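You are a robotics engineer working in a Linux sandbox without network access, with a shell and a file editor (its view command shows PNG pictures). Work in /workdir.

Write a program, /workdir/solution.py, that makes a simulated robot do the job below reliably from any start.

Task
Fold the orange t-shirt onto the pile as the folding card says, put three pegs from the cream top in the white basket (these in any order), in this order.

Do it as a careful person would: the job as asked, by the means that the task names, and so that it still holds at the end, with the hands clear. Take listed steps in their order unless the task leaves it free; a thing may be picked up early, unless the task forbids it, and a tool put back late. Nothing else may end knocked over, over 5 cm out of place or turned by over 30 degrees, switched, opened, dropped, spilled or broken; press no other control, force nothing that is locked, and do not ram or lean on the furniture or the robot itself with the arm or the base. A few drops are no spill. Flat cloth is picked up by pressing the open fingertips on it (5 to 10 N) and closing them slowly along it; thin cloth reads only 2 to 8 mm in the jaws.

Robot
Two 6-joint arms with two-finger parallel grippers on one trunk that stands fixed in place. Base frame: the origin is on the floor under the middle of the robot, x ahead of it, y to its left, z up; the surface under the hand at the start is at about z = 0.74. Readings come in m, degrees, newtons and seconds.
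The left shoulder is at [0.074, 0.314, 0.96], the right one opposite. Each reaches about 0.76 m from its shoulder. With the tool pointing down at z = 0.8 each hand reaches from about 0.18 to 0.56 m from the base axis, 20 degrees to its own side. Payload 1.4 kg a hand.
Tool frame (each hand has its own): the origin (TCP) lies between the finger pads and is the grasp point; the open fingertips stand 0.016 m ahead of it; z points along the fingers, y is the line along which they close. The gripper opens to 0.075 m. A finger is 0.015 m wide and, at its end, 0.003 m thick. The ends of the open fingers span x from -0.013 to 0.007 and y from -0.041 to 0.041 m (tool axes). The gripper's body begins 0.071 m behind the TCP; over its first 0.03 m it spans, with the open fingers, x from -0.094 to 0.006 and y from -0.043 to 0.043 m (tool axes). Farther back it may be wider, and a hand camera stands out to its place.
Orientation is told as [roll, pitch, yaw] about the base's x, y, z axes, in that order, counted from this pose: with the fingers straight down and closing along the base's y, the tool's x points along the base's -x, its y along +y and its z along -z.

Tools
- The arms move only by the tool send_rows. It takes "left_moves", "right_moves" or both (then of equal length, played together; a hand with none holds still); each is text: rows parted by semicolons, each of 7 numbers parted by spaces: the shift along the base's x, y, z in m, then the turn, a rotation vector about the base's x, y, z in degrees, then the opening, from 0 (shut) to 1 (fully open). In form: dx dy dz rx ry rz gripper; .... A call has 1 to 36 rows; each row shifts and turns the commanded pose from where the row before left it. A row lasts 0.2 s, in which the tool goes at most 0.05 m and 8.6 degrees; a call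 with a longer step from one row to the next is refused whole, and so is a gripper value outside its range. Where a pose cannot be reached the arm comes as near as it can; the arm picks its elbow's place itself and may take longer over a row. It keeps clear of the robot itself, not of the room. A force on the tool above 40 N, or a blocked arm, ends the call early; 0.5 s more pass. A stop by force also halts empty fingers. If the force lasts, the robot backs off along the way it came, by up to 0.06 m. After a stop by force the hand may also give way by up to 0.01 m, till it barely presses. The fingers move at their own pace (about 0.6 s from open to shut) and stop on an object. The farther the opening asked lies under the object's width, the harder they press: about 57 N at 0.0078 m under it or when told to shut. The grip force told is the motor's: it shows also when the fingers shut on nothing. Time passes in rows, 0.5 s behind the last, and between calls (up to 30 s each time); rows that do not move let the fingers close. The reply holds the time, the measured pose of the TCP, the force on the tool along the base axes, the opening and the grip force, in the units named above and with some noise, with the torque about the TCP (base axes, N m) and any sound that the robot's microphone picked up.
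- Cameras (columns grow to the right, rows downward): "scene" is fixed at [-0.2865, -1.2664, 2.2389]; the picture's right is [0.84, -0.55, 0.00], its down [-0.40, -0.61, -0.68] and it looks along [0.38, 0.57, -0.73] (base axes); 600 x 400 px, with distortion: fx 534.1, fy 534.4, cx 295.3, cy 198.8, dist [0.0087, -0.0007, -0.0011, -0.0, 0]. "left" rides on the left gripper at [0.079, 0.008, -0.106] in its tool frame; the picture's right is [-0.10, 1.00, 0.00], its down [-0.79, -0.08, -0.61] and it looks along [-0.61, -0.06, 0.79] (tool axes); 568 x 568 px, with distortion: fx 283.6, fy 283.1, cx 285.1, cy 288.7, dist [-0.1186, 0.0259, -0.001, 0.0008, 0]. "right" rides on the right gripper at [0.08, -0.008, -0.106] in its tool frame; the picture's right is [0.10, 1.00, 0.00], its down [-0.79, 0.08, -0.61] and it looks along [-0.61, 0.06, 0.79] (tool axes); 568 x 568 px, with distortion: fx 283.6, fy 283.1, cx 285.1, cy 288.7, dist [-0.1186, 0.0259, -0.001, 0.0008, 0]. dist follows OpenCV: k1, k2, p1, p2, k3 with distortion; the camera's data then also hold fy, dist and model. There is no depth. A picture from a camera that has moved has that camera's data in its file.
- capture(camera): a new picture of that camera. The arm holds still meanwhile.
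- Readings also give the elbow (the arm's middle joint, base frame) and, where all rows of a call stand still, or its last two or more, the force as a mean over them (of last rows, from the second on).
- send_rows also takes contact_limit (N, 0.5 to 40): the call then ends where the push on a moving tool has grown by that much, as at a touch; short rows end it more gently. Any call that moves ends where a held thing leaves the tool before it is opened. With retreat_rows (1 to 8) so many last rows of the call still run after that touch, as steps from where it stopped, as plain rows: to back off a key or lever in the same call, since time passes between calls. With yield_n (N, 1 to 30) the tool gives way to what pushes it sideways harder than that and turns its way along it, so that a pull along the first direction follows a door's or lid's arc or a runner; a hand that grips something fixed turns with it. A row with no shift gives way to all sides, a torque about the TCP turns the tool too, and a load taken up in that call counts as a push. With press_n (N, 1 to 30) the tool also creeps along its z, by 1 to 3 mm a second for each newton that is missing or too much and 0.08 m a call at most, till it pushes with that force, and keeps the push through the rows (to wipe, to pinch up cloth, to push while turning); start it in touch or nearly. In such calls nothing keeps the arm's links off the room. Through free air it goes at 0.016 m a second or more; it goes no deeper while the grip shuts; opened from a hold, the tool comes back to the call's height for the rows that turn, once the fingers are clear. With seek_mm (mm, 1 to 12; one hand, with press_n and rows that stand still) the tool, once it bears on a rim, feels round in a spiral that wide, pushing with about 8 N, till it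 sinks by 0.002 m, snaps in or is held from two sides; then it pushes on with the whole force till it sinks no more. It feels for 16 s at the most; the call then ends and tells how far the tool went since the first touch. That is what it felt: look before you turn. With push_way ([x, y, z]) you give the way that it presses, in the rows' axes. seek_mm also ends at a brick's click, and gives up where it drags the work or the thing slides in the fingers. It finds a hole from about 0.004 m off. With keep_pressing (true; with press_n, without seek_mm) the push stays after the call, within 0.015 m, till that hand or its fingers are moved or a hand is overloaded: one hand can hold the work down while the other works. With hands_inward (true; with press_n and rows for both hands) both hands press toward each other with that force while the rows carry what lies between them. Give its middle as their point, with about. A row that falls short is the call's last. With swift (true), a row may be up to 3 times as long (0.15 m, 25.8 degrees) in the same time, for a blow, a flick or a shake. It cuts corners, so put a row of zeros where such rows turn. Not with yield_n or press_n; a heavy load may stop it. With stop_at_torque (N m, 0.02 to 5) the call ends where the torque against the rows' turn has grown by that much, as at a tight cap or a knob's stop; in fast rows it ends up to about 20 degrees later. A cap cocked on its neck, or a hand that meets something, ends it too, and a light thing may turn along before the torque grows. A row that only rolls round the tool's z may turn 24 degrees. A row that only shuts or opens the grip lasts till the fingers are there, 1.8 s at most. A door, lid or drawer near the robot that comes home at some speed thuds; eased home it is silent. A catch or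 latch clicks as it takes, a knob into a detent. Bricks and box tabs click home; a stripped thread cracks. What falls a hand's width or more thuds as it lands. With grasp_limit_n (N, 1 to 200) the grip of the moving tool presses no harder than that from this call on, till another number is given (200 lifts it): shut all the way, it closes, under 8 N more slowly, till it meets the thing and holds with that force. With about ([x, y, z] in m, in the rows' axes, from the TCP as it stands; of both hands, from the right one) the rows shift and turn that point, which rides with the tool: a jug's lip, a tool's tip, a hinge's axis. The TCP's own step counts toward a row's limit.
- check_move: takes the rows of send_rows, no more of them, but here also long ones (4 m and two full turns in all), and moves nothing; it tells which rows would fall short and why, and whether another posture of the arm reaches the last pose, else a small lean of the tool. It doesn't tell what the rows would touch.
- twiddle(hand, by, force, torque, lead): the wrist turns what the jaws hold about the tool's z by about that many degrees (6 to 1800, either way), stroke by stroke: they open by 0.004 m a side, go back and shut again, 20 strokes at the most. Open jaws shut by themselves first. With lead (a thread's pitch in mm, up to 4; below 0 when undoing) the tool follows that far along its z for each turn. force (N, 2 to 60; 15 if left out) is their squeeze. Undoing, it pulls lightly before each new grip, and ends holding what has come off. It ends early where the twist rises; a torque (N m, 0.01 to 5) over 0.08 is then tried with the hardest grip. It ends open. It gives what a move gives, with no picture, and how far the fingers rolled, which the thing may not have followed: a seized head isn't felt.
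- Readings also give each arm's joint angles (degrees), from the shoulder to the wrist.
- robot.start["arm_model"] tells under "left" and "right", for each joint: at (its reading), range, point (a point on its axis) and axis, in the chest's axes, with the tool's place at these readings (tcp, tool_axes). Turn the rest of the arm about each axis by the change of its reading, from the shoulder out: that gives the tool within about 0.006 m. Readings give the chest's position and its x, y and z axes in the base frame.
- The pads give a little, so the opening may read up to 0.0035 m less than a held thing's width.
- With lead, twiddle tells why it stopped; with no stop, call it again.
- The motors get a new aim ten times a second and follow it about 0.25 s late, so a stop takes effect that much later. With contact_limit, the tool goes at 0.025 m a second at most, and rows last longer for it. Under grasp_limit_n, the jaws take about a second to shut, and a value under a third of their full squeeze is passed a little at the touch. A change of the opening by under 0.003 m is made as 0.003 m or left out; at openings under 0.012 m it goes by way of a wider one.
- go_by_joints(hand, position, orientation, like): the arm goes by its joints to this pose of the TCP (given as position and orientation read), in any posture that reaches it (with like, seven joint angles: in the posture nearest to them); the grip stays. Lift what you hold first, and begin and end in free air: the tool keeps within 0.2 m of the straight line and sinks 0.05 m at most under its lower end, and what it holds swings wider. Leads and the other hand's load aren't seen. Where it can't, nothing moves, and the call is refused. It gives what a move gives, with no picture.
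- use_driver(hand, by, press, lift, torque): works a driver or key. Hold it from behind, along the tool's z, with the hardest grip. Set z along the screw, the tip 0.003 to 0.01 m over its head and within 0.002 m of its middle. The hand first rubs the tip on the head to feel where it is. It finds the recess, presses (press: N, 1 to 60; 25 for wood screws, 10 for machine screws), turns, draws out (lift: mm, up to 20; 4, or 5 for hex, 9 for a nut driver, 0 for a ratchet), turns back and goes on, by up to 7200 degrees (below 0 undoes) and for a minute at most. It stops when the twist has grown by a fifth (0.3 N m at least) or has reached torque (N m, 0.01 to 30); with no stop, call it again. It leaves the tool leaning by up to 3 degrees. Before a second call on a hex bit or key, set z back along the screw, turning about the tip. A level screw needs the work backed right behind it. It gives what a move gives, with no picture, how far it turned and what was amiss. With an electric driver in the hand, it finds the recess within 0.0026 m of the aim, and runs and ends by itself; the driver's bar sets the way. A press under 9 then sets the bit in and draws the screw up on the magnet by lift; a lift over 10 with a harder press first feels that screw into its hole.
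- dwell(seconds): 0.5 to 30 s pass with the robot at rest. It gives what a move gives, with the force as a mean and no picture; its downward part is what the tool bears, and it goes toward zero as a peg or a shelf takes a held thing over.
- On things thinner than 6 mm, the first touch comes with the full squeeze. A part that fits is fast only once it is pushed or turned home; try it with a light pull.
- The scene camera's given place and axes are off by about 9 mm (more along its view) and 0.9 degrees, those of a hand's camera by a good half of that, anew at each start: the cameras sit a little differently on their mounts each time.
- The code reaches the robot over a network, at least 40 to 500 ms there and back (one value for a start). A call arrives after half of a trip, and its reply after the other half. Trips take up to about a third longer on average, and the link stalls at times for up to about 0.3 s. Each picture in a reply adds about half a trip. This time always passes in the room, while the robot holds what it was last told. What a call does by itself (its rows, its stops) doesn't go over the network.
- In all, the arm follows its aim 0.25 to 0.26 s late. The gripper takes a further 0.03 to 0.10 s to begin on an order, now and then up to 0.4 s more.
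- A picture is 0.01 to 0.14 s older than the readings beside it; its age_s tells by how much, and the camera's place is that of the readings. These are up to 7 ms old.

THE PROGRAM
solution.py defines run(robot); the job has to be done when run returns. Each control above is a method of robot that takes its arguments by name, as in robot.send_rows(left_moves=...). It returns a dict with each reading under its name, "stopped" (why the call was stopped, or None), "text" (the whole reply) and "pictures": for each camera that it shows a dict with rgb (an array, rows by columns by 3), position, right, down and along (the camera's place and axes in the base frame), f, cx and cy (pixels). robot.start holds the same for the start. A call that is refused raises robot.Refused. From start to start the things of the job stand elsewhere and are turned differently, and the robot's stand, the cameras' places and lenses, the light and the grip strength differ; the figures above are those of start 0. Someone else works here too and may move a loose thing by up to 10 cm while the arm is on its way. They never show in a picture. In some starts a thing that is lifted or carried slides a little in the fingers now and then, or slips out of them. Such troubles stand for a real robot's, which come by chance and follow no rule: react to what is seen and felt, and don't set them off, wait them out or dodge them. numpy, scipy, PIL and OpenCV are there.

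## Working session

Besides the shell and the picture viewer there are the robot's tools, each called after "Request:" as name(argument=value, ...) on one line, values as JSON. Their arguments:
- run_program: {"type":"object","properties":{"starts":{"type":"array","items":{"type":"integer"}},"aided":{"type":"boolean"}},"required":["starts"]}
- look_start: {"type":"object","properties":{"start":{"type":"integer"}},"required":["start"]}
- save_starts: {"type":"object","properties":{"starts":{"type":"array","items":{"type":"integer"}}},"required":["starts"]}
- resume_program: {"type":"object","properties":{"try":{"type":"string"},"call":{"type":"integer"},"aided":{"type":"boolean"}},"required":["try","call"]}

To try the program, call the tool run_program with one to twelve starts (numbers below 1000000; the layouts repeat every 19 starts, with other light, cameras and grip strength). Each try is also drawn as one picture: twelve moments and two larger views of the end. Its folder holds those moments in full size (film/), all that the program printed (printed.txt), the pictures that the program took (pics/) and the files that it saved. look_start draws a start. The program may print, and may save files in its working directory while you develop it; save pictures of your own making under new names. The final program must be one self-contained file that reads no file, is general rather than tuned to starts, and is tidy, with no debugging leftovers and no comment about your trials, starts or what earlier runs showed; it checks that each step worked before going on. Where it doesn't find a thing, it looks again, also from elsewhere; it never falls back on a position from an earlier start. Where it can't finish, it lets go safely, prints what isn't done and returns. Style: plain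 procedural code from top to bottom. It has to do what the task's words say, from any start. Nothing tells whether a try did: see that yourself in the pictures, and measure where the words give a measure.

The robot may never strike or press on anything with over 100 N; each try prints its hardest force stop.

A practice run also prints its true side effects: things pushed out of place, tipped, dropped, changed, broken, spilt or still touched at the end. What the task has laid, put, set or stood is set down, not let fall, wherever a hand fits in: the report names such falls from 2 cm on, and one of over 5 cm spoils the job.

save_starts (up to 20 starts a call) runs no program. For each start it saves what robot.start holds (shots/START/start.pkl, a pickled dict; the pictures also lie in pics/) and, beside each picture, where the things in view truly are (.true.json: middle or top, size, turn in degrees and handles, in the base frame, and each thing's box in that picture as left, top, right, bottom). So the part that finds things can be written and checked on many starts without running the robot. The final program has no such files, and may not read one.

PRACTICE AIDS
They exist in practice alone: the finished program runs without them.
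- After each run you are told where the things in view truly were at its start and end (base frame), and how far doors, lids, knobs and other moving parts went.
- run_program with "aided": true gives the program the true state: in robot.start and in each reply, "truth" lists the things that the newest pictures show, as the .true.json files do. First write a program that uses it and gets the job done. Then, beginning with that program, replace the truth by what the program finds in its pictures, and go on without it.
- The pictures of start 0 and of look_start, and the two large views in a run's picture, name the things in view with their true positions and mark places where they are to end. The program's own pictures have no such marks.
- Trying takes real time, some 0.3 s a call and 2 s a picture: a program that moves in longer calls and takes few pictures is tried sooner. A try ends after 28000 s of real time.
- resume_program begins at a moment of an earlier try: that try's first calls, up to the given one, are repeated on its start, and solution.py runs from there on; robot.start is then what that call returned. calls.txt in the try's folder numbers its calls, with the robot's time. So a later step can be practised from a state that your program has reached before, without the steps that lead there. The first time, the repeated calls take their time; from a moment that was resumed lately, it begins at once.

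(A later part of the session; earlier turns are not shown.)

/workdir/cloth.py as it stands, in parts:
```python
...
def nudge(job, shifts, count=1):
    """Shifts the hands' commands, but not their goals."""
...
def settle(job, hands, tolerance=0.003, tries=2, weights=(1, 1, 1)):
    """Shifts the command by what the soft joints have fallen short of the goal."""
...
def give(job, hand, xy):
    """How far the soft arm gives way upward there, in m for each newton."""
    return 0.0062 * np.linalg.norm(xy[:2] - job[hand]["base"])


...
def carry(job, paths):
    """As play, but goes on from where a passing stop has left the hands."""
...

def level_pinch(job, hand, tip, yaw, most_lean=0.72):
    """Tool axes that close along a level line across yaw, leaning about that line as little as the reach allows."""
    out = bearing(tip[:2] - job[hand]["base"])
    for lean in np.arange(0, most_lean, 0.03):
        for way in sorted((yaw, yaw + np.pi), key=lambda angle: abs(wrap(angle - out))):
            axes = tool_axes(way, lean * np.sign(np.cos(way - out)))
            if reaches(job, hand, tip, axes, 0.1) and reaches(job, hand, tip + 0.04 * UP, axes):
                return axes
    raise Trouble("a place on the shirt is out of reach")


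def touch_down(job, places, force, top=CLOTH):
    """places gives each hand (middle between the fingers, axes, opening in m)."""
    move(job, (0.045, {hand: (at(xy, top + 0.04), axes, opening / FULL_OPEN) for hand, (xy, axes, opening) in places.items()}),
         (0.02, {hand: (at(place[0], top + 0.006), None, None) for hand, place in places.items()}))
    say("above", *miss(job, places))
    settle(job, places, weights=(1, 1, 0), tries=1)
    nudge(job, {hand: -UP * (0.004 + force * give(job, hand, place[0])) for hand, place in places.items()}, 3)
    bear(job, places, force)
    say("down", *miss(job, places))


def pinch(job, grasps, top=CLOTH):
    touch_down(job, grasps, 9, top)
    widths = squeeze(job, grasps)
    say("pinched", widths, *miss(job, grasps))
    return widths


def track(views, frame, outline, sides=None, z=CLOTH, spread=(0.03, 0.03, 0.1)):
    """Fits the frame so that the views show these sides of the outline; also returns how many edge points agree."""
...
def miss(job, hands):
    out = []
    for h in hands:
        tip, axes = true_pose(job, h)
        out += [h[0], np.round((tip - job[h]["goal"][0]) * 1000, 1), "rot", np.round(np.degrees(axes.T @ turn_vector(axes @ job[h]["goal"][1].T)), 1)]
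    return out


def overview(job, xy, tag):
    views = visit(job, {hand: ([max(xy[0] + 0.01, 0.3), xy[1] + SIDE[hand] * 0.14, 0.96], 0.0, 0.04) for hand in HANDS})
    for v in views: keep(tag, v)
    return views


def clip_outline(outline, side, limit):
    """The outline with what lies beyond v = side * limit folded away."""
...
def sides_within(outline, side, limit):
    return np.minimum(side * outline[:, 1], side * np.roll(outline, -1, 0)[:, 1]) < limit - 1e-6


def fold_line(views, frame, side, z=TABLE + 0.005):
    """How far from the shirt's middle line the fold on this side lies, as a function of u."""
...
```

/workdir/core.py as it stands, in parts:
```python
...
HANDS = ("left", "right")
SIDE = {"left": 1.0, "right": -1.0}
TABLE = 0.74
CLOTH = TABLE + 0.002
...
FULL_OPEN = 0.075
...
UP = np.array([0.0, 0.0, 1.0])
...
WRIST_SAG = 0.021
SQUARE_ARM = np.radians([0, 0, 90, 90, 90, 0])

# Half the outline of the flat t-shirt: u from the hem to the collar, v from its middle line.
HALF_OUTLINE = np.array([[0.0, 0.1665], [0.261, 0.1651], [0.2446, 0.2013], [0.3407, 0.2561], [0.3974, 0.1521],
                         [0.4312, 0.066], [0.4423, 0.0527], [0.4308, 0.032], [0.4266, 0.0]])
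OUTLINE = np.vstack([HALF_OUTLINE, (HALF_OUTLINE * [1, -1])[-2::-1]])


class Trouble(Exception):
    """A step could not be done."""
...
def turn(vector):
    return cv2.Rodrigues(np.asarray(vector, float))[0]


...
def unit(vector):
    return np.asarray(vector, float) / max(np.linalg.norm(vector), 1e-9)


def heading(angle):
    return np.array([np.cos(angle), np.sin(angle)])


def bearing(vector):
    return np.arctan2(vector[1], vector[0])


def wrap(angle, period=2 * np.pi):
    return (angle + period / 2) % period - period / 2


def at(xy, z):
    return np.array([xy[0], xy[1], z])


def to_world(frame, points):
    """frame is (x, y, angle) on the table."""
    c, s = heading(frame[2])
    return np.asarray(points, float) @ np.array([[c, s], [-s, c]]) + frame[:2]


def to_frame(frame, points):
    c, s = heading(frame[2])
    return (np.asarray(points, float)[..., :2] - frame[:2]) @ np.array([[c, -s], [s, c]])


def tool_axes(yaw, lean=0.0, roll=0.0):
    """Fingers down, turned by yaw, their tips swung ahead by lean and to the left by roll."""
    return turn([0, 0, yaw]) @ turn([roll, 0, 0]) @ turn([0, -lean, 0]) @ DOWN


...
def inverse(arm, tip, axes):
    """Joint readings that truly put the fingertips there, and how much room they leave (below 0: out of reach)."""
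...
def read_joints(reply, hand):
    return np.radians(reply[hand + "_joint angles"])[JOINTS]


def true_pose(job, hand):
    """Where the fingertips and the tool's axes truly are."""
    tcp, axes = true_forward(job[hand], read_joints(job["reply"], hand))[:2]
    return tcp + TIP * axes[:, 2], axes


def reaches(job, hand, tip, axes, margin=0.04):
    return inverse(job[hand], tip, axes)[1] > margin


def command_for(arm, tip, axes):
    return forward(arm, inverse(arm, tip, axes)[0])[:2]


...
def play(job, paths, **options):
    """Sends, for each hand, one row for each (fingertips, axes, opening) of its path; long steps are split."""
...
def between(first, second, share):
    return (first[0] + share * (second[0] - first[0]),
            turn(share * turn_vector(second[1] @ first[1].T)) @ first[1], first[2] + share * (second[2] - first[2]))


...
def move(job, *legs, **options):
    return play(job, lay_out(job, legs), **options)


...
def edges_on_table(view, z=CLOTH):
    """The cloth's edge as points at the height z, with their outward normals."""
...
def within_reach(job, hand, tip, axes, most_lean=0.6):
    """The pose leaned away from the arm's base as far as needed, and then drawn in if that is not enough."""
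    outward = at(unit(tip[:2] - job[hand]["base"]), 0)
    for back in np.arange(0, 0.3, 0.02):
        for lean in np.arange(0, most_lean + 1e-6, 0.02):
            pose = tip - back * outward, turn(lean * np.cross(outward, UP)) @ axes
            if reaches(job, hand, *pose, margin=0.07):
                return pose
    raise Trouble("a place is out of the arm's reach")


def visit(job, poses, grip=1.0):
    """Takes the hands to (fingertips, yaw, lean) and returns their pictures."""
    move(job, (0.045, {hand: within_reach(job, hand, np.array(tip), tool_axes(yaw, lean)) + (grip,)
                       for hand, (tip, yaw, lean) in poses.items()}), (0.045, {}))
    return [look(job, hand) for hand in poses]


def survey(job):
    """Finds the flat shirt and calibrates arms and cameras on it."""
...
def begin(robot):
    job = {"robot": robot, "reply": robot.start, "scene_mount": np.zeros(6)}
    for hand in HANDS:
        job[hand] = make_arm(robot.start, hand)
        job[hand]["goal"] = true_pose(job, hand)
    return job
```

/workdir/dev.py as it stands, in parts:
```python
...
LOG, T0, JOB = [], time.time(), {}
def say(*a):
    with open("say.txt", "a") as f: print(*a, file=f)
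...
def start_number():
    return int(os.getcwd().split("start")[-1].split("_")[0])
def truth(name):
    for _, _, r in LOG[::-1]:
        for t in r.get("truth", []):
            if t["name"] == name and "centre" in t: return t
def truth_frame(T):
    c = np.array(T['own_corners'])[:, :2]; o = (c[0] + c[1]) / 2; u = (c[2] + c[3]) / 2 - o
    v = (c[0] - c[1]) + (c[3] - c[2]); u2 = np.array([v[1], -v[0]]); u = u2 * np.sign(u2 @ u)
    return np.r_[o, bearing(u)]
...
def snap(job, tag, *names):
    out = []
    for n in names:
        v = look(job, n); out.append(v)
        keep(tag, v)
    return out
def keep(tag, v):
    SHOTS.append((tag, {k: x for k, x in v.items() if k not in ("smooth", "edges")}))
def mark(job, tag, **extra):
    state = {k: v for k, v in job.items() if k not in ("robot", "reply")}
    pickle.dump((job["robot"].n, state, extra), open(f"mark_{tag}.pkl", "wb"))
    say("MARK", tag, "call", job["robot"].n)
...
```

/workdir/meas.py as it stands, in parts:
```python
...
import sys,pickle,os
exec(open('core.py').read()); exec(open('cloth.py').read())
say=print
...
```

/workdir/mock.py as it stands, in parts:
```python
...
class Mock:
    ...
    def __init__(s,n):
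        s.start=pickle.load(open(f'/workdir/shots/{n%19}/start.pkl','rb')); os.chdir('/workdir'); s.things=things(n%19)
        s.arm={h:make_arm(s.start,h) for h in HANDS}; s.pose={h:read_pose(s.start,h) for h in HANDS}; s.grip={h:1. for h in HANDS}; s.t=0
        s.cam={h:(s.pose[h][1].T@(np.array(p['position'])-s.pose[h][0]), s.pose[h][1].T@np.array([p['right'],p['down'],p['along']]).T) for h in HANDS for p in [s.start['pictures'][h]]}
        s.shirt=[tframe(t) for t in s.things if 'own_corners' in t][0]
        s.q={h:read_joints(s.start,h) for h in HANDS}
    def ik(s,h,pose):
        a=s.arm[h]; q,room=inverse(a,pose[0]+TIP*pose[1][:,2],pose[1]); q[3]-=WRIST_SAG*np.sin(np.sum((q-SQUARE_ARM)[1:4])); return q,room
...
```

```bash
cd /workdir
python3 - <<'EOF'
s=open('core.py').read()
s=s.replace('''def reaches(job, hand, tip, axes, margin=0.04):
    return inverse(job[hand], tip, axes)[1] > margin
''','''def body_gap(job, hand, tip, axes):
    """How far the gripper and its camera stay in front of the robot's own platform."""
    tcp, tool = command_for(job[hand], tip, axes)
    points = tcp + HAND_CORNERS @ tool.T
    return np.min(np.maximum(points[:, 0] - PLATFORM_FRONT, points[:, 2] - PLATFORM_TOP))


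def reaches(job, hand, tip, axes, margin=0.04):
    return inverse(job[hand], tip, axes)[1] > margin and body_gap(job, hand, tip, axes) > 0
''')
s=s.replace('''SQUARE_ARM = np.radians([0, 0, 90, 90, 90, 0])
''','''SQUARE_ARM = np.radians([0, 0, 90, 90, 90, 0])

# Four corners of the gripper's body and its camera, in the tool's axes, and where each meets the robot's platform.
HAND_CORNERS = np.array([[0, 0.055, -0.071], [0, -0.055, -0.071], [-0.094, 0.055, -0.071], [-0.094, -0.055, -0.071],
                         [0.079, 0, -0.106]])
PLATFORM_FRONT = np.array([0.172, 0.172, 0.172, 0.172, 0.192])
PLATFORM_TOP = np.array([0.93, 0.93, 0.93, 0.93, 0.885])
''')
s=s.replace('''    """The pose leaned away from the arm's base as far as needed, and then drawn in if that is not enough."""
    outward = at(unit(tip[:2] - job[hand]["base"]), 0)
    for back in np.arange(0, 0.3, 0.02):
        for lean in np.arange(0, most_lean + 1e-6, 0.02):
            pose = tip - back * outward, turn(lean * np.cross(outward, UP)) @ axes
            if reaches(job, hand, *pose, margin=0.07):
                return pose
''','''    """The pose leaned away from the arm's base as far as needed, and shifted if that is not enough."""
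    outward = at(unit(tip[:2] - job[hand]["base"]), 0)
    for back in np.arange(0, 0.3, 0.01):
        for lean in np.arange(0, most_lean + 1e-6, 0.02):
            place, leaned = tip - back * outward, turn(lean * np.cross(outward, UP)) @ axes
            if inverse(job[hand], place, leaned)[1] > 0.07:
                while body_gap(job, hand, place, leaned) < 0:
                    place = place + [0.002, 0, 0]
                return place, leaned
''')
open('core.py','w').write(s)
s=open('cloth.py').read()
s=s.replace('''    nudge(job, {hand: -UP * (0.004 + force * give''','''    nudge(job, {hand: -UP * (0.004 + (force + 2) * give''')
s=s.replace('''[max(xy[0] + 0.01, 0.3), xy[1] + SIDE[hand] * 0.14, 0.96]''','''[max(xy[0] - 0.03, 0.26), xy[1] + SIDE[hand] * 0.13, 0.96]''')
s=s.replace('''            if reaches(job, hand, tip, axes, 0.1) and reaches(job, hand, tip + 0.04 * UP, axes):
                return axes
    raise Trouble("a place on the shirt is out of reach")
''','''            if reaches(job, hand, tip, axes, 0.1) and reaches(job, hand, tip + 0.04 * UP, axes):
                return axes
    return None
''')
open('cloth.py','w').write(s)
EOF
cat > fold.py <<'EOF'

HALF_WIDTH = 0.092
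PINCH = 0.036


def flap_grasps(job, shirt, side, slants):
    """For each hand: the pinch at the hem's corner or the sleeve's tip, and the point of the shirt that it carries."""
    hem, sleeve = ("right", "left") if np.sin(shirt[2]) > 0 else ("left", "right")
    flip = np.array([1, side])
    choices = {hem: [([0.013, 0.1525], slant, [0.013, 0.1205]) for slant in (0, 0.2, -0.2, 0.4, -0.4)],
               sleeve: [(np.array([0.3362, 0.2408]) - inset * np.array([0.87, 0.5]), slant,
                         np.array([0.337, 0.197]) - inset * np.array([0.87, 0.5]))
                        for inset in np.arange(0, 0.05, 0.005) for slant in slants]}
    grasps, held = {}, {}
    for hand in HANDS:
        for uv, slant, carried in choices[hand]:
            xy = to_world(shirt, uv * flip)
            axes = level_pinch(job, hand, at(xy, CLOTH), shirt[2] - side * slant)
            if axes is not None:
                grasps[hand], held[hand] = (xy, axes, PINCH), np.array(carried)
                say("grasp", hand, uv, slant, "lean", np.degrees(np.arccos(-axes[2, 2])).round())
                break
        else:
            raise Trouble("a side of the shirt is out of reach")
    return grasps, held


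def let_go(job, hands, onward, opening=0.3):
    """Opens the fingers a little and strokes the cloth that they held out flat."""
    here = {hand: job[hand]["goal"] for hand in hands}
    steps = ((0.001, 0.001), (0.003, 0.001), (0.005, 0.001), (0.015, 0.002), (0.028, 0.005), (0.04, 0.015), (0.04, 0.04))
    carry(job, {hand: [within_reach(job, hand, here[hand][0] + at(d * onward, z), here[hand][1], 0.4) + (opening,)
                       for d, z in steps] for hand in hands})


def fold_flap(job, shirt, side, fold, slants, tag):
    flip = np.array([1, side])
    grasps, held = flap_grasps(job, shirt, side, slants)
    pinch(job, grasps)
    start = {hand: to_frame(shirt, true_pose(job, hand)[0]) * flip for hand in HANDS}

    def pose(hand, t):
        share = t / np.pi
        u, v = held[hand]
        axis = fold(u) + 0.010
        r = (start[hand][1] - axis) * (1 - share) + (v - fold(u)) * share
        uv = np.array([start[hand][0] * (1 - share) + u * share, axis + r * np.cos(t)])
        z = CLOTH + 0.007 + ((0.7 - 0.2 * share) * r + 0.008) * np.sin(t) + 0.015 * (u > 0.2) * share ** 3
        upright = tool_axes(bearing(grasps[hand][1][:, 1]) - np.pi / 2)
        axes = between((0, grasps[hand][1], 0), (0, upright, 0), share)[1]
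        return within_reach(job, hand, at(to_world(shirt, uv * flip), z), axes, 0.8) + (0.0,)

    carry(job, {hand: [pose(hand, t) for t in np.linspace(0.2, np.pi, 14)] for hand in HANDS})
    say("end", *miss(job, HANDS))
    settle(job, HANDS, tries=1)
    say("settled", *miss(job, HANDS))
    onward = -side * heading(shirt[2] + np.pi / 2)
    let_go(job, HANDS, onward)
    return shirt + np.r_[-0.008 * onward, 0]


def slide(job, shirt, spots, goal, force):
    """Presses on the cloth at these spots of its frame and slides it to the goal."""
    def place(hand, frame):
        tip, axes = within_reach(job, hand, at(to_world(frame, spots[hand]), CLOTH), tool_axes(-SIDE[hand] * 1.0))
        return tip[:2], axes, 0.012
    touch_down(job, {hand: place(hand, shirt) for hand in spots}, force, CLOTH + 0.003)
    count = int(np.linalg.norm(goal[:2] - shirt[:2]) / 0.02) + 2
    paths = {}
    for hand in spots:
        touch = true_pose(job, hand)[0][2]
        depth = (job["reply"][hand + "_position"][2] - job[hand]["command"][0][2]) / give(job, hand, job[hand]["goal"][0])
        places = [place(hand, shirt + (goal - shirt) * share) for share in np.linspace(0, 1, count)[1:]]
        paths[hand] = [(at(xy, touch - depth * give(job, hand, xy)), axes, opening / FULL_OPEN) for xy, axes, opening in places]
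    play(job, paths)
    say("slid", *miss(job, spots))
    settle(job, spots, tries=1, weights=(1, 1, 0))
    say("slid", *miss(job, spots))
    move(job, (0.03, {hand: (at(true_pose(job, hand)[0], CLOTH + 0.04), None, None) for hand in spots}))


def side_folds(job):
    shirt, agreeing, views = survey(job)
    job["first"] = shirt.copy()
    if truth("orange t-shirt"):
        job["true0"] = truth_frame(truth("orange t-shirt"))
    mark(job, "survey", shirt=shirt)
    side = np.sign(to_frame(shirt, np.zeros(2))[1])
    hem, sleeve = ("right", "left") if np.sin(shirt[2]) > 0 else ("left", "right")
    edge = to_world(shirt, OUTLINE)[:, 0].min() - 0.02
    shirt = fold_flap(job, shirt, side, np.poly1d([HALF_WIDTH]), (0.28, 0.0, -0.26, -0.52), "near")
    base = clip_outline(OUTLINE, side, 0.04)
    used = sides_within(base, side, 0.04)
    views = overview(job, to_world(shirt, [0.22, 0]), "near4")
    new, n = track(views, shirt, base, used)
    near = fold_line(views, new, side)
    say("NEAR", (new - shirt) * 1000, n, near([0, 0.42]))
    shirt = new
    mark(job, "near", shirt=shirt)
    middle = to_world(shirt, [0.22, 0])
    angle = np.sign(np.sin(shirt[2])) * np.pi / 2
    goal = np.r_[[max(edge + HALF_WIDTH, 0.31), middle[1]] - 0.22 * heading(angle), shirt[2] + wrap(angle - shirt[2])]
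    slide(job, shirt, {hem: [0.05, side * (near(0.05) - 0.03)], sleeve: [0.34, side * (near(0.34) - 0.03)]}, goal, 4)
    views = overview(job, to_world(goal, [0.22, 0]), "slid1")
    shirt, n = track(views, goal, base, used)
    near = fold_line(views, shirt, side)
    say("SLID", (shirt - goal) * 1000, n, near([0, 0.42]))
    mark(job, "slid", shirt=shirt)
    shirt = fold_flap(job, shirt, -side, np.poly1d([HALF_WIDTH]), (0.28, 0.45, 0.6, 0.75), "far")
    views = overview(job, to_world(shirt, [0.22, 0]), "far4")
    say("FAR", fold_line(views, shirt, side)([0, 0.42]), fold_line(views, shirt, -side)([0, 0.42]), (truth("orange t-shirt") or {}).get("size"))
    strip = measure_strip(views, shirt)
    mark(job, "far", shirt=strip)
    return strip


def measure_strip(views, shirt):
    """The frame of the shirt with both sides folded in: from the middle of its hem along its middle line."""
    middle = (fold_line(views, shirt, 1) - fold_line(views, shirt, -1)) / 2
    strip = np.r_[to_world(shirt, [0, middle(0)]), shirt[2] + np.arctan(middle(1) - middle(0))]
    outline = clip_outline(clip_outline(OUTLINE, 1, HALF_WIDTH), -1, HALF_WIDTH)
    fitted, agreeing = track(views, strip, outline)
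    return np.r_[to_world(strip, [to_frame(strip, fitted[:2])[0], 0]), strip[2]]
EOF
cat > e9.py <<'EOF'


def watch(job, tag):
    snap(job, tag, "left")


def half_fold(job, strip, var):
    hand = "right"
    if var["end"] == "hem":
        grip_u, last_u, way = 0.014, 0.39, 1
    else:
        grip_u, last_u, way = 0.4126, 0.07, -1
    opening = PINCH
    xy = to_world(strip, [grip_u, 0])
    yaw = strip[2] + np.pi / 2
    if var.get("wide"):
        opening, yaw, last_u = 0.062, strip[2], 0.405
    axes = level_pinch(job, hand, at(xy, CLOTH), yaw)
    pinch(job, {hand: (xy, axes, opening)})
    start = to_frame(strip, true_pose(job, hand)[0])
    upright = tool_axes(bearing(axes[:, 1]) - np.pi / 2)
    r = abs(last_u - start[0]) / 2

    def pose(t):
        share = t / np.pi
        u = (start[0] + last_u) / 2 - way * r * np.cos(t)
        z = CLOTH + 0.007 + var["k"] * r * np.sin(t) + 0.015 * share
        return within_reach(job, hand, at(to_world(strip, [u, start[1] * (1 - share)]), z), between((0, axes, 0), (0, upright, 0), share)[1], 0.8) + (0.0,)
    path = [pose(t) for t in np.linspace(0.15, np.pi, 22)]
    carry(job, {hand: path[:9]}); watch(job, "half1")
    carry(job, {hand: path[9:16]}); watch(job, "half2")
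    carry(job, {hand: path[16:]})
    settle(job, [hand], tries=1); watch(job, "half3")
    say("half end", *miss(job, [hand]))
    let_go(job, [hand], way * heading(strip[2]), 0.75 if var.get("wide") else 0.3)
    watch(job, "half4")
    return np.r_[to_world(strip, [0.222, 0]), strip[2] + (0 if way > 0 else np.pi)]


def measure_packet(views, packet):
    outline = np.array([[0, 0.092], [0.22, 0.092], [0.22, -0.092], [0, -0.092]])
    fitted, n = track(views, packet, outline, z=TABLE + 0.008)
    pts = np.vstack([edges_on_table(v, TABLE + 0.008)[0] for v in views])
    uv = to_frame(fitted, pts)
    near = uv[(np.abs(uv[:, 0]) < 0.04) & (np.abs(uv[:, 1]) < 0.06), 0]
    if len(near) > 3:
        fitted[:2] = to_world(fitted, [np.median(near), 0])
    say("PACKET", (fitted - packet) * 1000, n, (truth("orange t-shirt") or {}).get("size"))
    return fitted


def transfer(job, packet, collar, pile, var):
    """packet: frame from the middle of the fold toward the free ends; pile: middle and collar direction."""
    hand, length, top = "right", 0.2, 0.782
    opening = 0.045
    yaw = collar + np.pi / 2
    along = at(heading(packet[2]), 0)
    axes = turn(0.12 * np.cross(along, UP)) @ tool_axes(yaw)
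    xy = to_world(packet, [opening / 2 - 0.006, 0])
    pinch(job, {hand: (xy, axes, opening)}, CLOTH + 0.004)
    watch(job, "pick0")
    lift = [within_reach(job, hand, at(to_world(packet, [0.02 + 0.18 * s ** 1.3, 0]), CLOTH + 0.2 * s), tool_axes(yaw)) + (0.0,) for s in np.linspace(0.1, 1, 9)]
    carry(job, {hand: lift[:5]}); watch(job, "pick1")
    carry(job, {hand: lift[5:]})
    high = top + length + 0.04
    move(job, (0.03, {hand: within_reach(job, hand, at(job[hand]["goal"][0], high), tool_axes(yaw)) + (0.0,)}))
    watch(job, "pick2")
    final = pile[2] - np.pi / 2
    begin_xy, far_xy = job[hand]["goal"][0][:2], to_world(pile, [0.115, 0])
    yaw = wrap(yaw - bearing(begin_xy - job[hand]["base"])) + bearing(begin_xy - job[hand]["base"])
    carry(job, {hand: [within_reach(job, hand, at(begin_xy + s * (far_xy - begin_xy), high), tool_axes(yaw + s * (final - yaw)), 1.0) + (0.0,) for s in np.linspace(0, 1, 20)[1:]]})
    settle(job, [hand], tries=1)
    say("over pile", *miss(job, [hand]))
    watch(job, "lay0"); snap(job, "lay0", "scene")
    end_u = -0.11 + 0.018
    path = []
    for t in np.linspace(0, np.pi / 2, 13):
        u = 0.115 - (0.115 - end_u - 0.012) * np.sin(t) ** (2 / 1.3)
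        z = top + 0.015 + (length - 0.015) * max(np.cos(t), 0) ** (2 / 1.3)
        path.append(within_reach(job, hand, at(to_world(pile, [u, 0]), z), tool_axes(final), 1.0) + (0.0,))
    path.append(within_reach(job, hand, at(to_world(pile, [end_u, 0]), top + 0.008), tool_axes(final), 1.0) + (0.0,))
    carry(job, {hand: path[:6]}); watch(job, "lay1")
    carry(job, {hand: path[6:]})
    settle(job, [hand], tries=1)
    say("laid", *miss(job, [hand]))
    watch(job, "lay2")
    tip, axes = job[hand]["goal"]
    play(job, {hand: [(tip + at(-d * heading(pile[2]), z), axes, g) for d, z, g in ((0, 0.001, 0.3), (0.002, 0.002, 0.5), (0.004, 0.003, 0.6), (0.006, 0.004, 0.6), (0.01, 0.015, 0.6), (0.012, 0.05, 0.6))]})
    watch(job, "lay3")
    for tip, yaw in ((at(to_world(pile, [-0.07, 0]), 0.96), pile[2]), (at(to_world(pile, [-0.02, 0.14]), 0.86), pile[2] - 1.2)):
        for v in visit(job, {hand: (tip, yaw, 0.1)}): keep("done", v)
    say("DONE", {k: v for k, v in (truth("orange t-shirt") or {}).items()})


def true_pile(job):
    piles = [t for _, _, r in LOG for t in r.get("truth", []) if t["name"] == "folded orange t-shirt" and "centre" in t and t["centre"][2] > 0.76]
    t = piles[-1]
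    return np.r_[to_world(job["first"], to_frame(job["true0"], np.array(t["centre"][:2]))), np.radians(t["yaw"] + 90) + wrap(job["first"][2] - job["true0"][2])]


def observer(job, y):
    move(job, (0.045, {"left": within_reach(job, "left", np.array([0.42, y, 0.86]), tool_axes(-1.75, 0.55)) + (1.0,)}))


def finish(job, strip, var):
    middle = to_world(strip, [0.22, 0])
    observer(job, middle[1] + 0.38)
    packet = half_fold(job, strip, var)
    views = overview(job, to_world(packet, [0.11, 0]), "half5")
    packet = measure_packet(views, packet)
    mark(job, "half", shirt=packet, collar=strip[2])
    observer(job, middle[1] + 0.3)
    collar = packet[2] + (0 if var["end"] == "hem" else np.pi)
    transfer(job, packet, collar, job["pile"], var)


def run(robot):
    job = begin(robot)
    var = {18: dict(end="hem", k=0.5), 37: dict(end="hem", k=0.25), 56: dict(end="collar", k=0.5), 6: dict(end="collar", k=0.25),
           16: dict(end="hem", k=0.85), 15: dict(end="hem", k=0.5, wide=True)}[start_number()]
    say("variant", var)
    strip = side_folds(job)
    job["pile"] = true_pile(job)
    mark(job, "far", shirt=strip)
    finish(job, strip, var)
EOF
python3 - <<'EOF'
s=open('mock.py').read()
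s=s.replace("s.q={h:read_joints(s.start,h) for h in HANDS}\n","s.q={h:read_joints(s.start,h) for h in HANDS}; s.start['truth']=s.things\n")
open('mock.py','w').write(s)
EOF
cat core.py cloth.py fold.py e9.py dev.py > solution.py; time python3 mock.py 18 37 56 6 16 15; grep -h "grasp\|Trace\|Error" /tmp/mock_start{18,6,15}/say.txt
```

```text
start 18
  t 93.8
start 37
  t 93.6
start 56
  t 92.2
start 6
  REACH 46.9 right out of reach row 2 room -0.036 q [ -3.   6. 177. -32.  78. 106.]
  REACH 50.6 right out of reach row 0 room -0.035 q [-28.  -9. 177. -17.  56.  80.]
  t 95.6
start 16
  t 95.2
start 15
  t 94.9
grasp left [0.013, 0.1525] 0 lean 0.0
grasp right [0.3362 0.2408] 0.28 lean 29.0
grasp left [0.013, 0.1525] 0 lean 0.0
grasp right [0.3362 0.2408] 0.28 lean 0.0
grasp left [0.013, 0.1525] 0 lean 0.0
grasp right [0.3362 0.2408] 0.28 lean 0.0
grasp left [0.013, 0.1525] 0 lean 0.0
grasp right [0.3362 0.2408] 0.28 lean 3.0
grasp left [0.013, 0.1525] 0 lean 0.0
grasp right [0.3362 0.2408] 0.28 lean 0.0
grasp left [0.013, 0.1525] 0 lean 10.0
grasp right [0.3362 0.2408] 0.28 lean 0.0
real	0m16.650s
user	0m19.720s
sys	0m0.574s
```

```bash
cd /workdir && grep -v "^bear\|^above" /tmp/mock_start6/say.txt | cut -c1-220 | sed -n 20,62p
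```

```text
NEAR [0. 0. 0.] 100 [0.092 0.092]
MARK near call 24
  #25 send_rows [] t=28.2 wall=1 stop=None | l [np.float64(0.4349), np.float64(0.0865), np.float64(0.7674)] F[0, 0, 0] w0.012 50 | r [np.float64(0.4507), np.float64(-0.2033), np.float64(0.7675)] F[0, 0, 0] w0.012 50
  #26 send_rows [] t=29.3 wall=1 stop=None | l [np.float64(0.4349), np.float64(0.0865), np.float64(0.7474)] F[0, 0, np.float64(3.9782569572722157)] w0.012 50 | r [np.float64(0.4507), np.float64(-0.2033), np.float64(0.748
down l [ -0.2   0.1 -20. ] rot [ 0. -0. -0.] r [ -0.1  -0.1 -18.9] rot [ 0. -0.  0.]
  #27 send_rows [] t=31.4 wall=1 stop=None | l [np.float64(0.2744), np.float64(0.0896), np.float64(0.747)] F[0, 0, np.float64(5.903731971126217)] w0.012 50 | r [np.float64(0.2753), np.float64(-0.2001), np.float64(0.7485)
slid l [-0.1  0.   0. ] rot [ 0. -0. -0.] r [-0. -0.  0.] rot [ 0. -0.  0.]
slid l [-0.1  0.   0. ] rot [ 0. -0. -0.] r [-0. -0.  0.] rot [ 0. -0.  0.]
  #28 send_rows [] t=32.3 wall=1 stop=None | l [np.float64(0.2742), np.float64(0.0897), np.float64(0.7982)] F[0, 0, 0] w0.012 50 | r [np.float64(0.2751), np.float64(-0.2002), np.float64(0.7986)] F[0, 0, 0] w0.012 50
  #29 send_rows [] t=34.6 wall=1 stop=None | l [np.float64(0.3052), np.float64(0.0501), np.float64(0.9764)] F[0, 0, 0] w0.075 50 | r [np.float64(0.3062), np.float64(-0.2108), np.float64(0.977)] F[0, 0, 0] w0.075 50
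SLID [0. 0. 0.] 100 [0.092 0.092]
MARK slid call 31
grasp left [0.013, 0.1525] 0 lean 0.0
grasp right [0.3362 0.2408] 0.28 lean 3.0
  #32 send_rows [] t=38.3 wall=1 stop=None | l [np.float64(0.4887), np.float64(0.1271), np.float64(0.7644)] F[0, 0, 0] w0.036 50 | r [np.float64(0.5772), np.float64(-0.1973), np.float64(0.7645)] F[0, 0, 0] w0.036 50
  #33 send_rows [] t=39.4 wall=1 stop=None | l [np.float64(0.4887), np.float64(0.1271), np.float64(0.7289)] F[0, 0, np.float64(10.15025717529897)] w0.036 50 | r [np.float64(0.5772), np.float64(-0.1973), np.float64(0.7246
down l [ -0.2   0.  -35.5] rot [ 0. -0. -0.] r [ -0.1  -0.1 -39.9] rot [0. 0. 0.]
  #34 send_rows [] t=40.7 wall=1 stop=None | l [np.float64(0.4887), np.float64(0.1271), np.float64(0.7289)] F[0, 0, np.float64(10.15025717529897)] w0.003 50 | r [np.float64(0.5772), np.float64(-0.1973), np.float64(0.7246
pinched {'left': 0.003, 'right': 0.003} l [ -0.2   0.  -35.5] rot [ 0. -0. -0.] r [ -0.1  -0.1 -39.9] rot [0. 0. 0.]
  #35 send_rows [] t=44.6 wall=2 stop=None | l [np.float64(0.4099), np.float64(0.1269), np.float64(0.7652)] F[0, 0, 0] w0.003 50 | r [np.float64(0.2836), np.float64(-0.2172), np.float64(0.78)] F[0, 0, 0] w0.003 50
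end l [-0.1  0.  -0. ] rot [ 0. -0. -0.] r [-0.1  0.  -0.1] rot [ 0. -0.  0.]
settled l [-0.1  0.  -0. ] rot [ 0. -0. -0.] r [-0.1  0.  -0.1] rot [ 0. -0.  0.]
  #36 send_rows [] t=46.9 wall=2 stop=None | l [np.float64(0.3698), np.float64(0.1269), np.float64(0.8052)] F[0, 0, 0] w0.0225 50 | r [np.float64(0.2714), np.float64(-0.2713), np.float64(0.8163)] F[0, 0, 0] w0.0225 50 ri
  #37 send_rows [] t=50.6 wall=2 stop=None | l [np.float64(0.3131), np.float64(0.0502), np.float64(0.9764)] F[0, 0, 0] w0.075 50 | r [np.float64(0.3142), np.float64(-0.2108), np.float64(0.9769)] F[0, 0, 0] w0.075 50 righ
FAR [0.092 0.092] [0.092 0.092] None
MARK far call 39
MARK far call 39
  #40 send_rows [] t=53.7 wall=2 stop=None | l [np.float64(0.421), np.float64(0.3086), np.float64(0.8741)] F[0, 0, 0] w0.075 50
  #41 send_rows [] t=55.6 wall=3 stop=None | r [np.float64(0.3454), np.float64(-0.2732), np.float64(0.7643)] F[0, 0, 0] w0.036 50
  #42 send_rows [] t=56.7 wall=3 stop=None | r [np.float64(0.3454), np.float64(-0.2732), np.float64(0.7409)] F[0, 0, np.float64(9.639989005885745)] w0.036 50
down r [ -0.1  -0.  -23.4] rot [0. 0. 0.]
  #43 send_rows [] t=58.0 wall=3 stop=None | r [np.float64(0.3454), np.float64(-0.2732), np.float64(0.7409)] F[0, 0, np.float64(9.639989005885745)] w0.003 50
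pinched {'right': 0.003} r [ -0.1  -0.  -23.4] rot [0. 0. 0.]
  #44 send_rows [] t=60.3 wall=3 stop=None | r [np.float64(0.3448), np.float64(-0.1491), np.float64(0.8129)] F[0, 0, 0] w0.003 50
  #46 send_rows [] t=62.2 wall=3 stop=None | r [np.float64(0.3442), np.float64(0.011), np.float64(0.809)] F[0, 0, 0] w0.003 50
  #48 send_rows [] t=63.9 wall=3 stop=None | r [np.float64(0.3439), np.float64(0.0698), np.float64(0.7808)] F[0, 0, 0] w0.003 50
half end r [-0.1 -0.1 -0. ] rot [0. 0. 0.]
  #50 send_rows [] t=65.8 wall=3 stop=None | r [np.float64(0.3433), np.float64(0.109), np.float64(0.8209)] F[0, 0, 0] w0.0225 50
  #52 send_rows [] t=69.1 wall=3 stop=None | l [np.float64(0.3133), np.float64(0.1582), np.float64(0.9763)] F[0, 0, 0] w0.075 50 | r [np.float64(0.3138), np.float64(-0.1026), np.float64(0.9769)] F[0, 0, 0] w0.075 50
PACKET [0. 0. 0.] 100 None
MARK half call 54
  #55 send_rows [] t=72.2 wall=3 stop=None | l [np.float64(0.4216), np.float64(0.2286), np.float64(0.8741)] F[0, 0, 0] w0.075 50
  #56 send_rows [] t=73.9 wall=3 stop=None | r [np.float64(0.3451), np.float64(-0.0893), np.float64(0.7684)] F[0, 0, 0] w0.045 50
```

```bash
cd /workdir && python3 - <<'EOF'
s=open('cloth.py').read()
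a=s.index('def level_pinch'); b=s.index('def touch_down')
s=s[:a]+'''def level_pinch(job, hand, xy, yaw, end):
    """Tool axes that close along a level line across yaw, leaning about that line as little as the reach allows.

    The wrist has to keep this yaw as far as the place end. Returns the lean and the axes, or None.
    """
    out, out_at_end = bearing(xy - job[hand]["base"]), bearing(end - job[hand]["base"])
    ways = [way for way in sorted((yaw, yaw + np.pi), key=lambda angle: abs(wrap(angle - out)))
            if abs(wrap(way - out_at_end)) < 1.85]
    for lean in np.arange(0, 0.73, 0.04):
        for way in ways:
            axes = tool_axes(way, lean * np.sign(np.cos(way - out)))
            if reaches(job, hand, at(xy, CLOTH), axes, 0.1) and reaches(job, hand, at(xy, CLOTH + 0.04), axes):
                return lean, axes
    return None


'''+s[b:]
open('cloth.py','w').write(s)
s=open('fold.py').read()
a=s.index('def flap_grasps'); b=s.index('def let_go')
s=s[:a]+'''def flap_grasps(job, shirt, side):
    """For each hand: the pinch at the hem's corner or the sleeve's tip, and the point of the shirt that it carries."""
    hem, sleeve = ("right", "left") if np.sin(shirt[2]) > 0 else ("left", "right")
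    flip = np.array([1, side])
    parts = {hem: ([0.013, 0.1525], [0.013, 0.1205], [0.0, -1.0], (0.0, 0.2, -0.2, 0.4, -0.4)),
             sleeve: ([0.3362, 0.2408], [0.337, 0.197], [-0.87, -0.5], (0.28, 0.0, 0.5, -0.26, 0.7, -0.52))}
    grasps, held = {}, {}
    for hand, (spot, carried, inward, slants) in parts.items():
        end = to_world(shirt, [carried[0], side * (2 * HALF_WIDTH - carried[1] - 0.04)])
        best = np.inf
        for inset in np.arange(0, 0.05, 0.004):
            for slant in slants:
                cost = 40 * inset + 0.7 * abs(slant - slants[0])
                xy = to_world(shirt, (spot + inset * np.array(inward)) * flip)
                found = level_pinch(job, hand, xy, shirt[2] - side * slant, end) if cost < best else None
                if found and cost + found[0] < best:
                    best, grasps[hand], held[hand] = cost + found[0], (xy, found[1], PINCH), carried + inset * np.array(inward)
                    note = (hand, inset, slant, "lean", round(np.degrees(found[0])), "yaw", round(np.degrees(bearing(found[1][:, 1])) - 90))
        if hand not in grasps:
            raise Trouble("a side of the shirt is out of reach")
        say("grasp", *note)
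    return grasps, held


'''+s[b:]
s=s.replace("def fold_flap(job, shirt, side, fold, slants, tag):","def fold_flap(job, shirt, side, fold):").replace("flap_grasps(job, shirt, side, slants)","flap_grasps(job, shirt, side)")
s=s.replace(''', (0.28, 0.0, -0.26, -0.52), "near")''',")").replace(''', (0.28, 0.45, 0.6, 0.75), "far")''',")")
open('fold.py','w').write(s)
s=open('e9.py').read()
s=s.replace("axes = level_pinch(job, hand, at(xy, CLOTH), yaw)","axes = level_pinch(job, hand, xy, yaw, to_world(strip, [last_u, 0]))[1]")
open('e9.py','w').write(s)
EOF
cat core.py cloth.py fold.py e9.py dev.py > solution.py; time python3 mock.py 18 37 56 6 16 15; grep -h "grasp\|Trace\|Error" /tmp/mock_start{18,6,15}/say.txt
```

```text
start 18
  t 93.8
start 37
  t 93.6
start 56
  t 92.2
start 6
  t 93.8
start 16
  t 94.4
start 15
ish
    packet = half_fold(job, strip, var)
  File "/workdir/solution.py", line 781, in half_fold
    axes = level_pinch(job, hand, xy, yaw, to_world(strip, [last_u, 0]))[1]
           ~~~~~~~~~~~~~~~~~~~~~~~~~~~~~~~~~~~~~~~~~~~~~~~~~~~~~~~~~~~~~^^^
TypeError: 'NoneType' object is not subscriptable

  t 50.5
grasp left 0.0 0.0 lean 0 yaw -94
grasp right 0.004 0.5 lean 7 yaw -65
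grasp left 0.0 0.0 lean 0 yaw -90
grasp right 0.0 0.28 lean 0 yaw 74
grasp left 0.0 0.0 lean 0 yaw -87
grasp right 0.0 0.28 lean 0 yaw -251
grasp left 0.0 0.0 lean 0 yaw -90
grasp right 0.0 0.28 lean 16 yaw 74
grasp left 0.0 0.0 lean 0 yaw -89
grasp right 0.0 0.28 lean 0 yaw -73
grasp left 0.0 0.0 lean 11 yaw -90
grasp right 0.0 0.28 lean 0 yaw 74
Traceback (most recent call last):
TypeError: 'NoneType' object is not subscriptable
real	0m16.152s
user	0m20.149s
sys	0m0.526s
```

```bash
cd /workdir && sed -i 's/15: dict(end="hem", k=0.5, wide=True)/75: dict(end="hem", k=0.5, wide=True)/' e9.py && cat core.py cloth.py fold.py e9.py dev.py > solution.py; python3 mock.py 75
```

```text
start 75
  t 94.4
```

Request:
run_program(starts=[18,37,56,6,16,75], aided=true)

```text
start 18: the program ran to its end; ended at 130 s after 87 calls; force stops 0; side effects: none; picture: runs/011_start18/film.png
truly, at the start (base frame, m): orange t-shirt middle [0.465, -0.142, 0.742], its own corners (two of the hem, then the upper outer ends) [[0.314, 0.101, 0.742], [0.647, 0.078, 0.742], [0.708, -0.273, 0.743], [0.205, -0.239, 0.743]], the middle of its top edge [0.451, -0.344, 0.742], 100% lying open; peg middle [0.423, 0.54, 0.746], turned 53.0 degrees; white basket top [0.458, 0.337, 0.744], turned -64.0 degrees; peg middle [0.237, 0.428, 0.746], turned 135.0 degrees; peg middle [0.235, -0.567, 0.746], turned 168.0 degrees; white basket middle [0.458, 0.337, 0.765], turned -64.0 degrees; folded orange t-shirt middle [0.453, -0.576, 0.771], turned -89.0 degrees; folded orange t-shirt middle [0.451, -0.573, 0.75], turned -91.0 degrees; blue scrap tray middle [0.28, -0.76, 0.751], turned -90.0 degrees
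truly, at the end (base frame, m): orange t-shirt middle [0.431, -0.586, 0.798], its own corners (two of the hem, then the upper outer ends) [[0.55, -0.537, 0.783], [0.475, -0.628, 0.794], [0.474, -0.545, 0.804], [0.448, -0.622, 0.812]], the middle of its top edge [0.527, -0.612, 0.783], 27% lying open; peg middle [0.423, 0.54, 0.746], turned 53.0 degrees; white basket top [0.458, 0.337, 0.744], turned -64.0 degrees; peg middle [0.237, 0.428, 0.746], turned 135.0 degrees; peg middle [0.235, -0.567, 0.746], turned 168.0 degrees; folded orange t-shirt middle [0.45, -0.577, 0.771], turned -87.0 degrees; folded orange t-shirt middle [0.449, -0.572, 0.75], turned -90.0 degrees; white basket middle [0.458, 0.337, 0.765], turned -64.0 degrees; folding card middle [0.731, -0.561, 0.881], turned -98.0 degrees; blue scrap tray middle [0.28, -0.76, 0.751], turned -90.0 degrees

start 37: the program ran to its end; ended at 145 s after 88 calls; force stops 0; side effects: none; picture: runs/011_start37/film.png
truly, at the start (base frame, m): orange t-shirt middle [0.465, -0.142, 0.742], its own corners (two of the hem, then the upper outer ends) [[0.314, 0.101, 0.742], [0.647, 0.078, 0.742], [0.708, -0.273, 0.743], [0.205, -0.239, 0.743]], the middle of its top edge [0.451, -0.344, 0.742], 100% lying open; peg middle [0.423, 0.54, 0.746], turned 53.0 degrees; white basket top [0.458, 0.337, 0.744], turned -64.0 degrees; peg middle [0.237, 0.428, 0.746], turned 135.0 degrees; peg middle [0.235, -0.567, 0.746], turned 168.0 degrees; white basket middle [0.458, 0.337, 0.765], turned -64.0 degrees; folded orange t-shirt middle [0.453, -0.576, 0.771], turned -89.0 degrees; folded orange t-shirt middle [0.451, -0.573, 0.75], turned -91.0 degrees; blue scrap tray middle [0.28, -0.76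, 0.751], turned -90.0 degrees
truly, at the end (base frame, m): orange t-shirt middle [0.413, -0.574, 0.798], its own corners (two of the hem, then the upper outer ends) [[0.503, -0.546, 0.787], [0.491, -0.643, 0.783], [0.446, -0.522, 0.8], [0.447, -0.575, 0.806]], the middle of its top edge [0.52, -0.568, 0.789], 25% lying open; peg middle [0.423, 0.54, 0.746], turned 53.0 degrees; white basket top [0.458, 0.337, 0.744], turned -64.0 degrees; peg middle [0.237, 0.428, 0.746], turned 135.0 degrees; peg middle [0.235, -0.567, 0.746], turned 168.0 degrees; folded orange t-shirt middle [0.446, -0.577, 0.771], turned -86.0 degrees; folded orange t-shirt middle [0.446, -0.572, 0.75], turned -89.0 degrees; white basket middle [0.458, 0.337, 0.765], turned -64.0 degrees; folding card middle [0.731, -0.561, 0.881], turned -98.0 degrees; blue scrap tray middle [0.28, -0.76, 0.751], turned -90.0 degrees

start 56: the program ran to its end; ended at 162 s after 93 calls; force stops 0; side effects: none; picture: runs/011_start56/film.png
truly, at the start (base frame, m): orange t-shirt middle [0.465, -0.142, 0.742], its own corners (two of the hem, then the upper outer ends) [[0.314, 0.101, 0.742], [0.647, 0.078, 0.742], [0.708, -0.273, 0.743], [0.205, -0.239, 0.743]], the middle of its top edge [0.451, -0.344, 0.742], 100% lying open; peg middle [0.423, 0.54, 0.746], turned 53.0 degrees; white basket top [0.458, 0.337, 0.744], turned -64.0 degrees; peg middle [0.237, 0.428, 0.746], turned 135.0 degrees; peg middle [0.235, -0.567, 0.746], turned 168.0 degrees; white basket middle [0.458, 0.337, 0.765], turned -64.0 degrees; folded orange t-shirt middle [0.453, -0.576, 0.771], turned -89.0 degrees; folded orange t-shirt middle [0.451, -0.573, 0.75], turned -91.0 degrees; blue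 scrap tray middle [0.28, -0.76, 0.751], turned -90.0 degrees
truly, at the end (base frame, m): orange t-shirt middle [0.417, -0.579, 0.803], its own corners (two of the hem, then the upper outer ends) [[0.56, -0.543, 0.794], [0.554, -0.625, 0.798], [0.376, -0.533, 0.8], [0.402, -0.563, 0.803]], the middle of its top edge [0.479, -0.574, 0.824], 21% lying open; peg middle [0.423, 0.54, 0.746], turned 53.0 degrees; white basket top [0.458, 0.337, 0.744], turned -64.0 degrees; peg middle [0.237, 0.428, 0.746], turned 135.0 degrees; peg middle [0.235, -0.567, 0.746], turned 168.0 degrees; folded orange t-shirt middle [0.45, -0.576, 0.771], turned -87.0 degrees; folded orange t-shirt middle [0.449, -0.572, 0.75], turned -90.0 degrees; white basket middle [0.458, 0.337, 0.765], turned -64.0 degrees; folding card middle [0.731, -0.561, 0.881], turned -98.0 degrees; blue scrap tray middle [0.28, -0.76, 0.751], turned -90.0 degrees

start 6: the program ran to its end; ended at 144 s after 91 calls; force stops 0; side effects: none; picture: runs/011_start6/film.png
truly, at the start (base frame, m): orange t-shirt middle [0.515, -0.092, 0.742], its own corners (two of the hem, then the upper outer ends) [[0.336, 0.131, 0.742], [0.669, 0.149, 0.742], [0.774, -0.193, 0.743], [0.269, -0.22, 0.743]], the middle of its top edge [0.526, -0.294, 0.742], 100% lying open; peg middle [0.309, 0.382, 0.746], turned 22.0 degrees; white basket top [0.54, 0.329, 0.744], turned -117.0 degrees; peg middle [0.285, -0.509, 0.746], turned 80.0 degrees; peg middle [0.395, 0.499, 0.746], turned 17.0 degrees; folded orange t-shirt middle [0.466, -0.457, 0.771], turned -110.0 degrees; folded orange t-shirt middle [0.464, -0.451, 0.75], turned -113.0 degrees; blue scrap tray middle [0.33, -0.71, 0.751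], turned -90.0 degrees; white basket middle [0.54, 0.329, 0.765], turned -117.0 degrees
truly, at the end (base frame, m): orange t-shirt middle [0.443, -0.447, 0.802], its own corners (two of the hem, then the upper outer ends) [[0.576, -0.446, 0.79], [0.593, -0.485, 0.806], [0.396, -0.386, 0.791], [0.429, -0.444, 0.804]], the middle of its top edge [0.487, -0.458, 0.822], 21% lying open; peg middle [0.309, 0.382, 0.746], turned 22.0 degrees; white basket top [0.54, 0.329, 0.744], turned -117.0 degrees; peg middle [0.285, -0.509, 0.746], turned 80.0 degrees; peg middle [0.395, 0.499, 0.746], turned 17.0 degrees; folded orange t-shirt middle [0.466, -0.457, 0.771], turned -110.0 degrees; folded orange t-shirt middle [0.464, -0.451, 0.75], turned -113.0 degrees; white basket middle [0.54, 0.329, 0.765], turned -117.0 degrees; folding card middle [0.775, -0.545, 0.881], turned -90.0 degrees; blue scrap tray middle [0.33, -0.71, 0.751], turned -90.0 degrees

start 16: the program ran to its end; ended at 134 s after 86 calls; force stops 0; side effects: none; picture: runs/011_start16/film.png
truly, at the start (base frame, m): orange t-shirt middle [0.515, -0.142, 0.742], its own corners (two of the hem, then the upper outer ends) [[0.334, 0.079, 0.742], [0.666, 0.101, 0.742], [0.775, -0.24, 0.743], [0.271, -0.272, 0.743]], the middle of its top edge [0.529, -0.344, 0.742], 100% lying open; peg middle [0.42, 0.519, 0.746], turned -2.0 degrees; white basket top [0.48, 0.338, 0.744], turned -93.0 degrees; peg middle [0.647, 0.315, 0.746], turned -105.0 degrees; peg middle [0.275, -0.62, 0.746], turned 6.0 degrees; folded orange t-shirt middle [0.482, -0.506, 0.771], turned -112.0 degrees; folded orange t-shirt middle [0.48, -0.498, 0.75], turned -115.0 degrees; white basket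 middle [0.48, 0.338, 0.765], turned -93.0 degrees; blue scrap tray middle [0.33, -0.76, 0.751], turned -90.0 degrees
truly, at the end (base frame, m): orange t-shirt middle [0.461, -0.495, 0.798], its own corners (two of the hem, then the upper outer ends) [[0.599, -0.504, 0.8], [0.549, -0.548, 0.786], [0.48, -0.467, 0.804], [0.45, -0.532, 0.795]], the middle of its top edge [0.55, -0.546, 0.811], 23% lying open; peg middle [0.42, 0.519, 0.746], turned -2.0 degrees; white basket top [0.48, 0.338, 0.744], turned -93.0 degrees; peg middle [0.647, 0.315, 0.746], turned -105.0 degrees; peg middle [0.275, -0.62, 0.746], turned 6.0 degrees; folded orange t-shirt middle [0.482, -0.506, 0.771], turned -112.0 degrees; folded orange t-shirt middle [0.48, -0.498, 0.75], turned -115.0 degrees; white basket middle [0.48, 0.338, 0.765], turned -93.0 degrees; folding card middle [0.769, -0.555, 0.881], turned -95.0 degrees; blue scrap tray middle [0.33, -0.76, 0.751], turned -90.0 degrees

start 75: the program ran to its end; ended at 151 s after 86 calls; force stops 0; side effects: none; picture: runs/011_start75/film.png
truly, at the start (base frame, m): orange t-shirt middle [0.465, -0.142, 0.742], its own corners (two of the hem, then the upper outer ends) [[0.314, 0.101, 0.742], [0.647, 0.078, 0.742], [0.708, -0.273, 0.743], [0.205, -0.239, 0.743]], the middle of its top edge [0.451, -0.344, 0.742], 100% lying open; peg middle [0.423, 0.54, 0.746], turned 53.0 degrees; white basket top [0.458, 0.337, 0.744], turned -64.0 degrees; peg middle [0.237, 0.428, 0.746], turned 135.0 degrees; peg middle [0.235, -0.567, 0.746], turned 168.0 degrees; folded orange t-shirt middle [0.453, -0.576, 0.771], turned -89.0 degrees; folded orange t-shirt middle [0.451, -0.573, 0.75], turned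 -91.0 degrees; white basket middle [0.458, 0.337, 0.765], turned -64.0 degrees; blue scrap tray middle [0.28, -0.76, 0.751], turned -90.0 degrees
truly, at the end (base frame, m): orange t-shirt middle [0.428, -0.58, 0.797], its own corners (two of the hem, then the upper outer ends) [[0.558, -0.533, 0.78], [0.529, -0.634, 0.783], [0.434, -0.542, 0.804], [0.421, -0.61, 0.801]], the middle of its top edge [0.532, -0.588, 0.798], 24% lying open; peg middle [0.423, 0.54, 0.746], turned 53.0 degrees; white basket top [0.458, 0.337, 0.744], turned -64.0 degrees; peg middle [0.237, 0.428, 0.746], turned 135.0 degrees; peg middle [0.235, -0.567, 0.746], turned 168.0 degrees; folded orange t-shirt middle [0.446, -0.577, 0.771], turned -87.0 degrees; folded orange t-shirt middle [0.446, -0.573, 0.75], turned -89.0 degrees; white basket middle [0.458, 0.337, 0.765], turned -64.0 degrees; folding card middle [0.731, -0.561, 0.881], turned -98.0 degrees; blue scrap tray middle [0.28, -0.76, 0.751], turned -90.0 degrees
```

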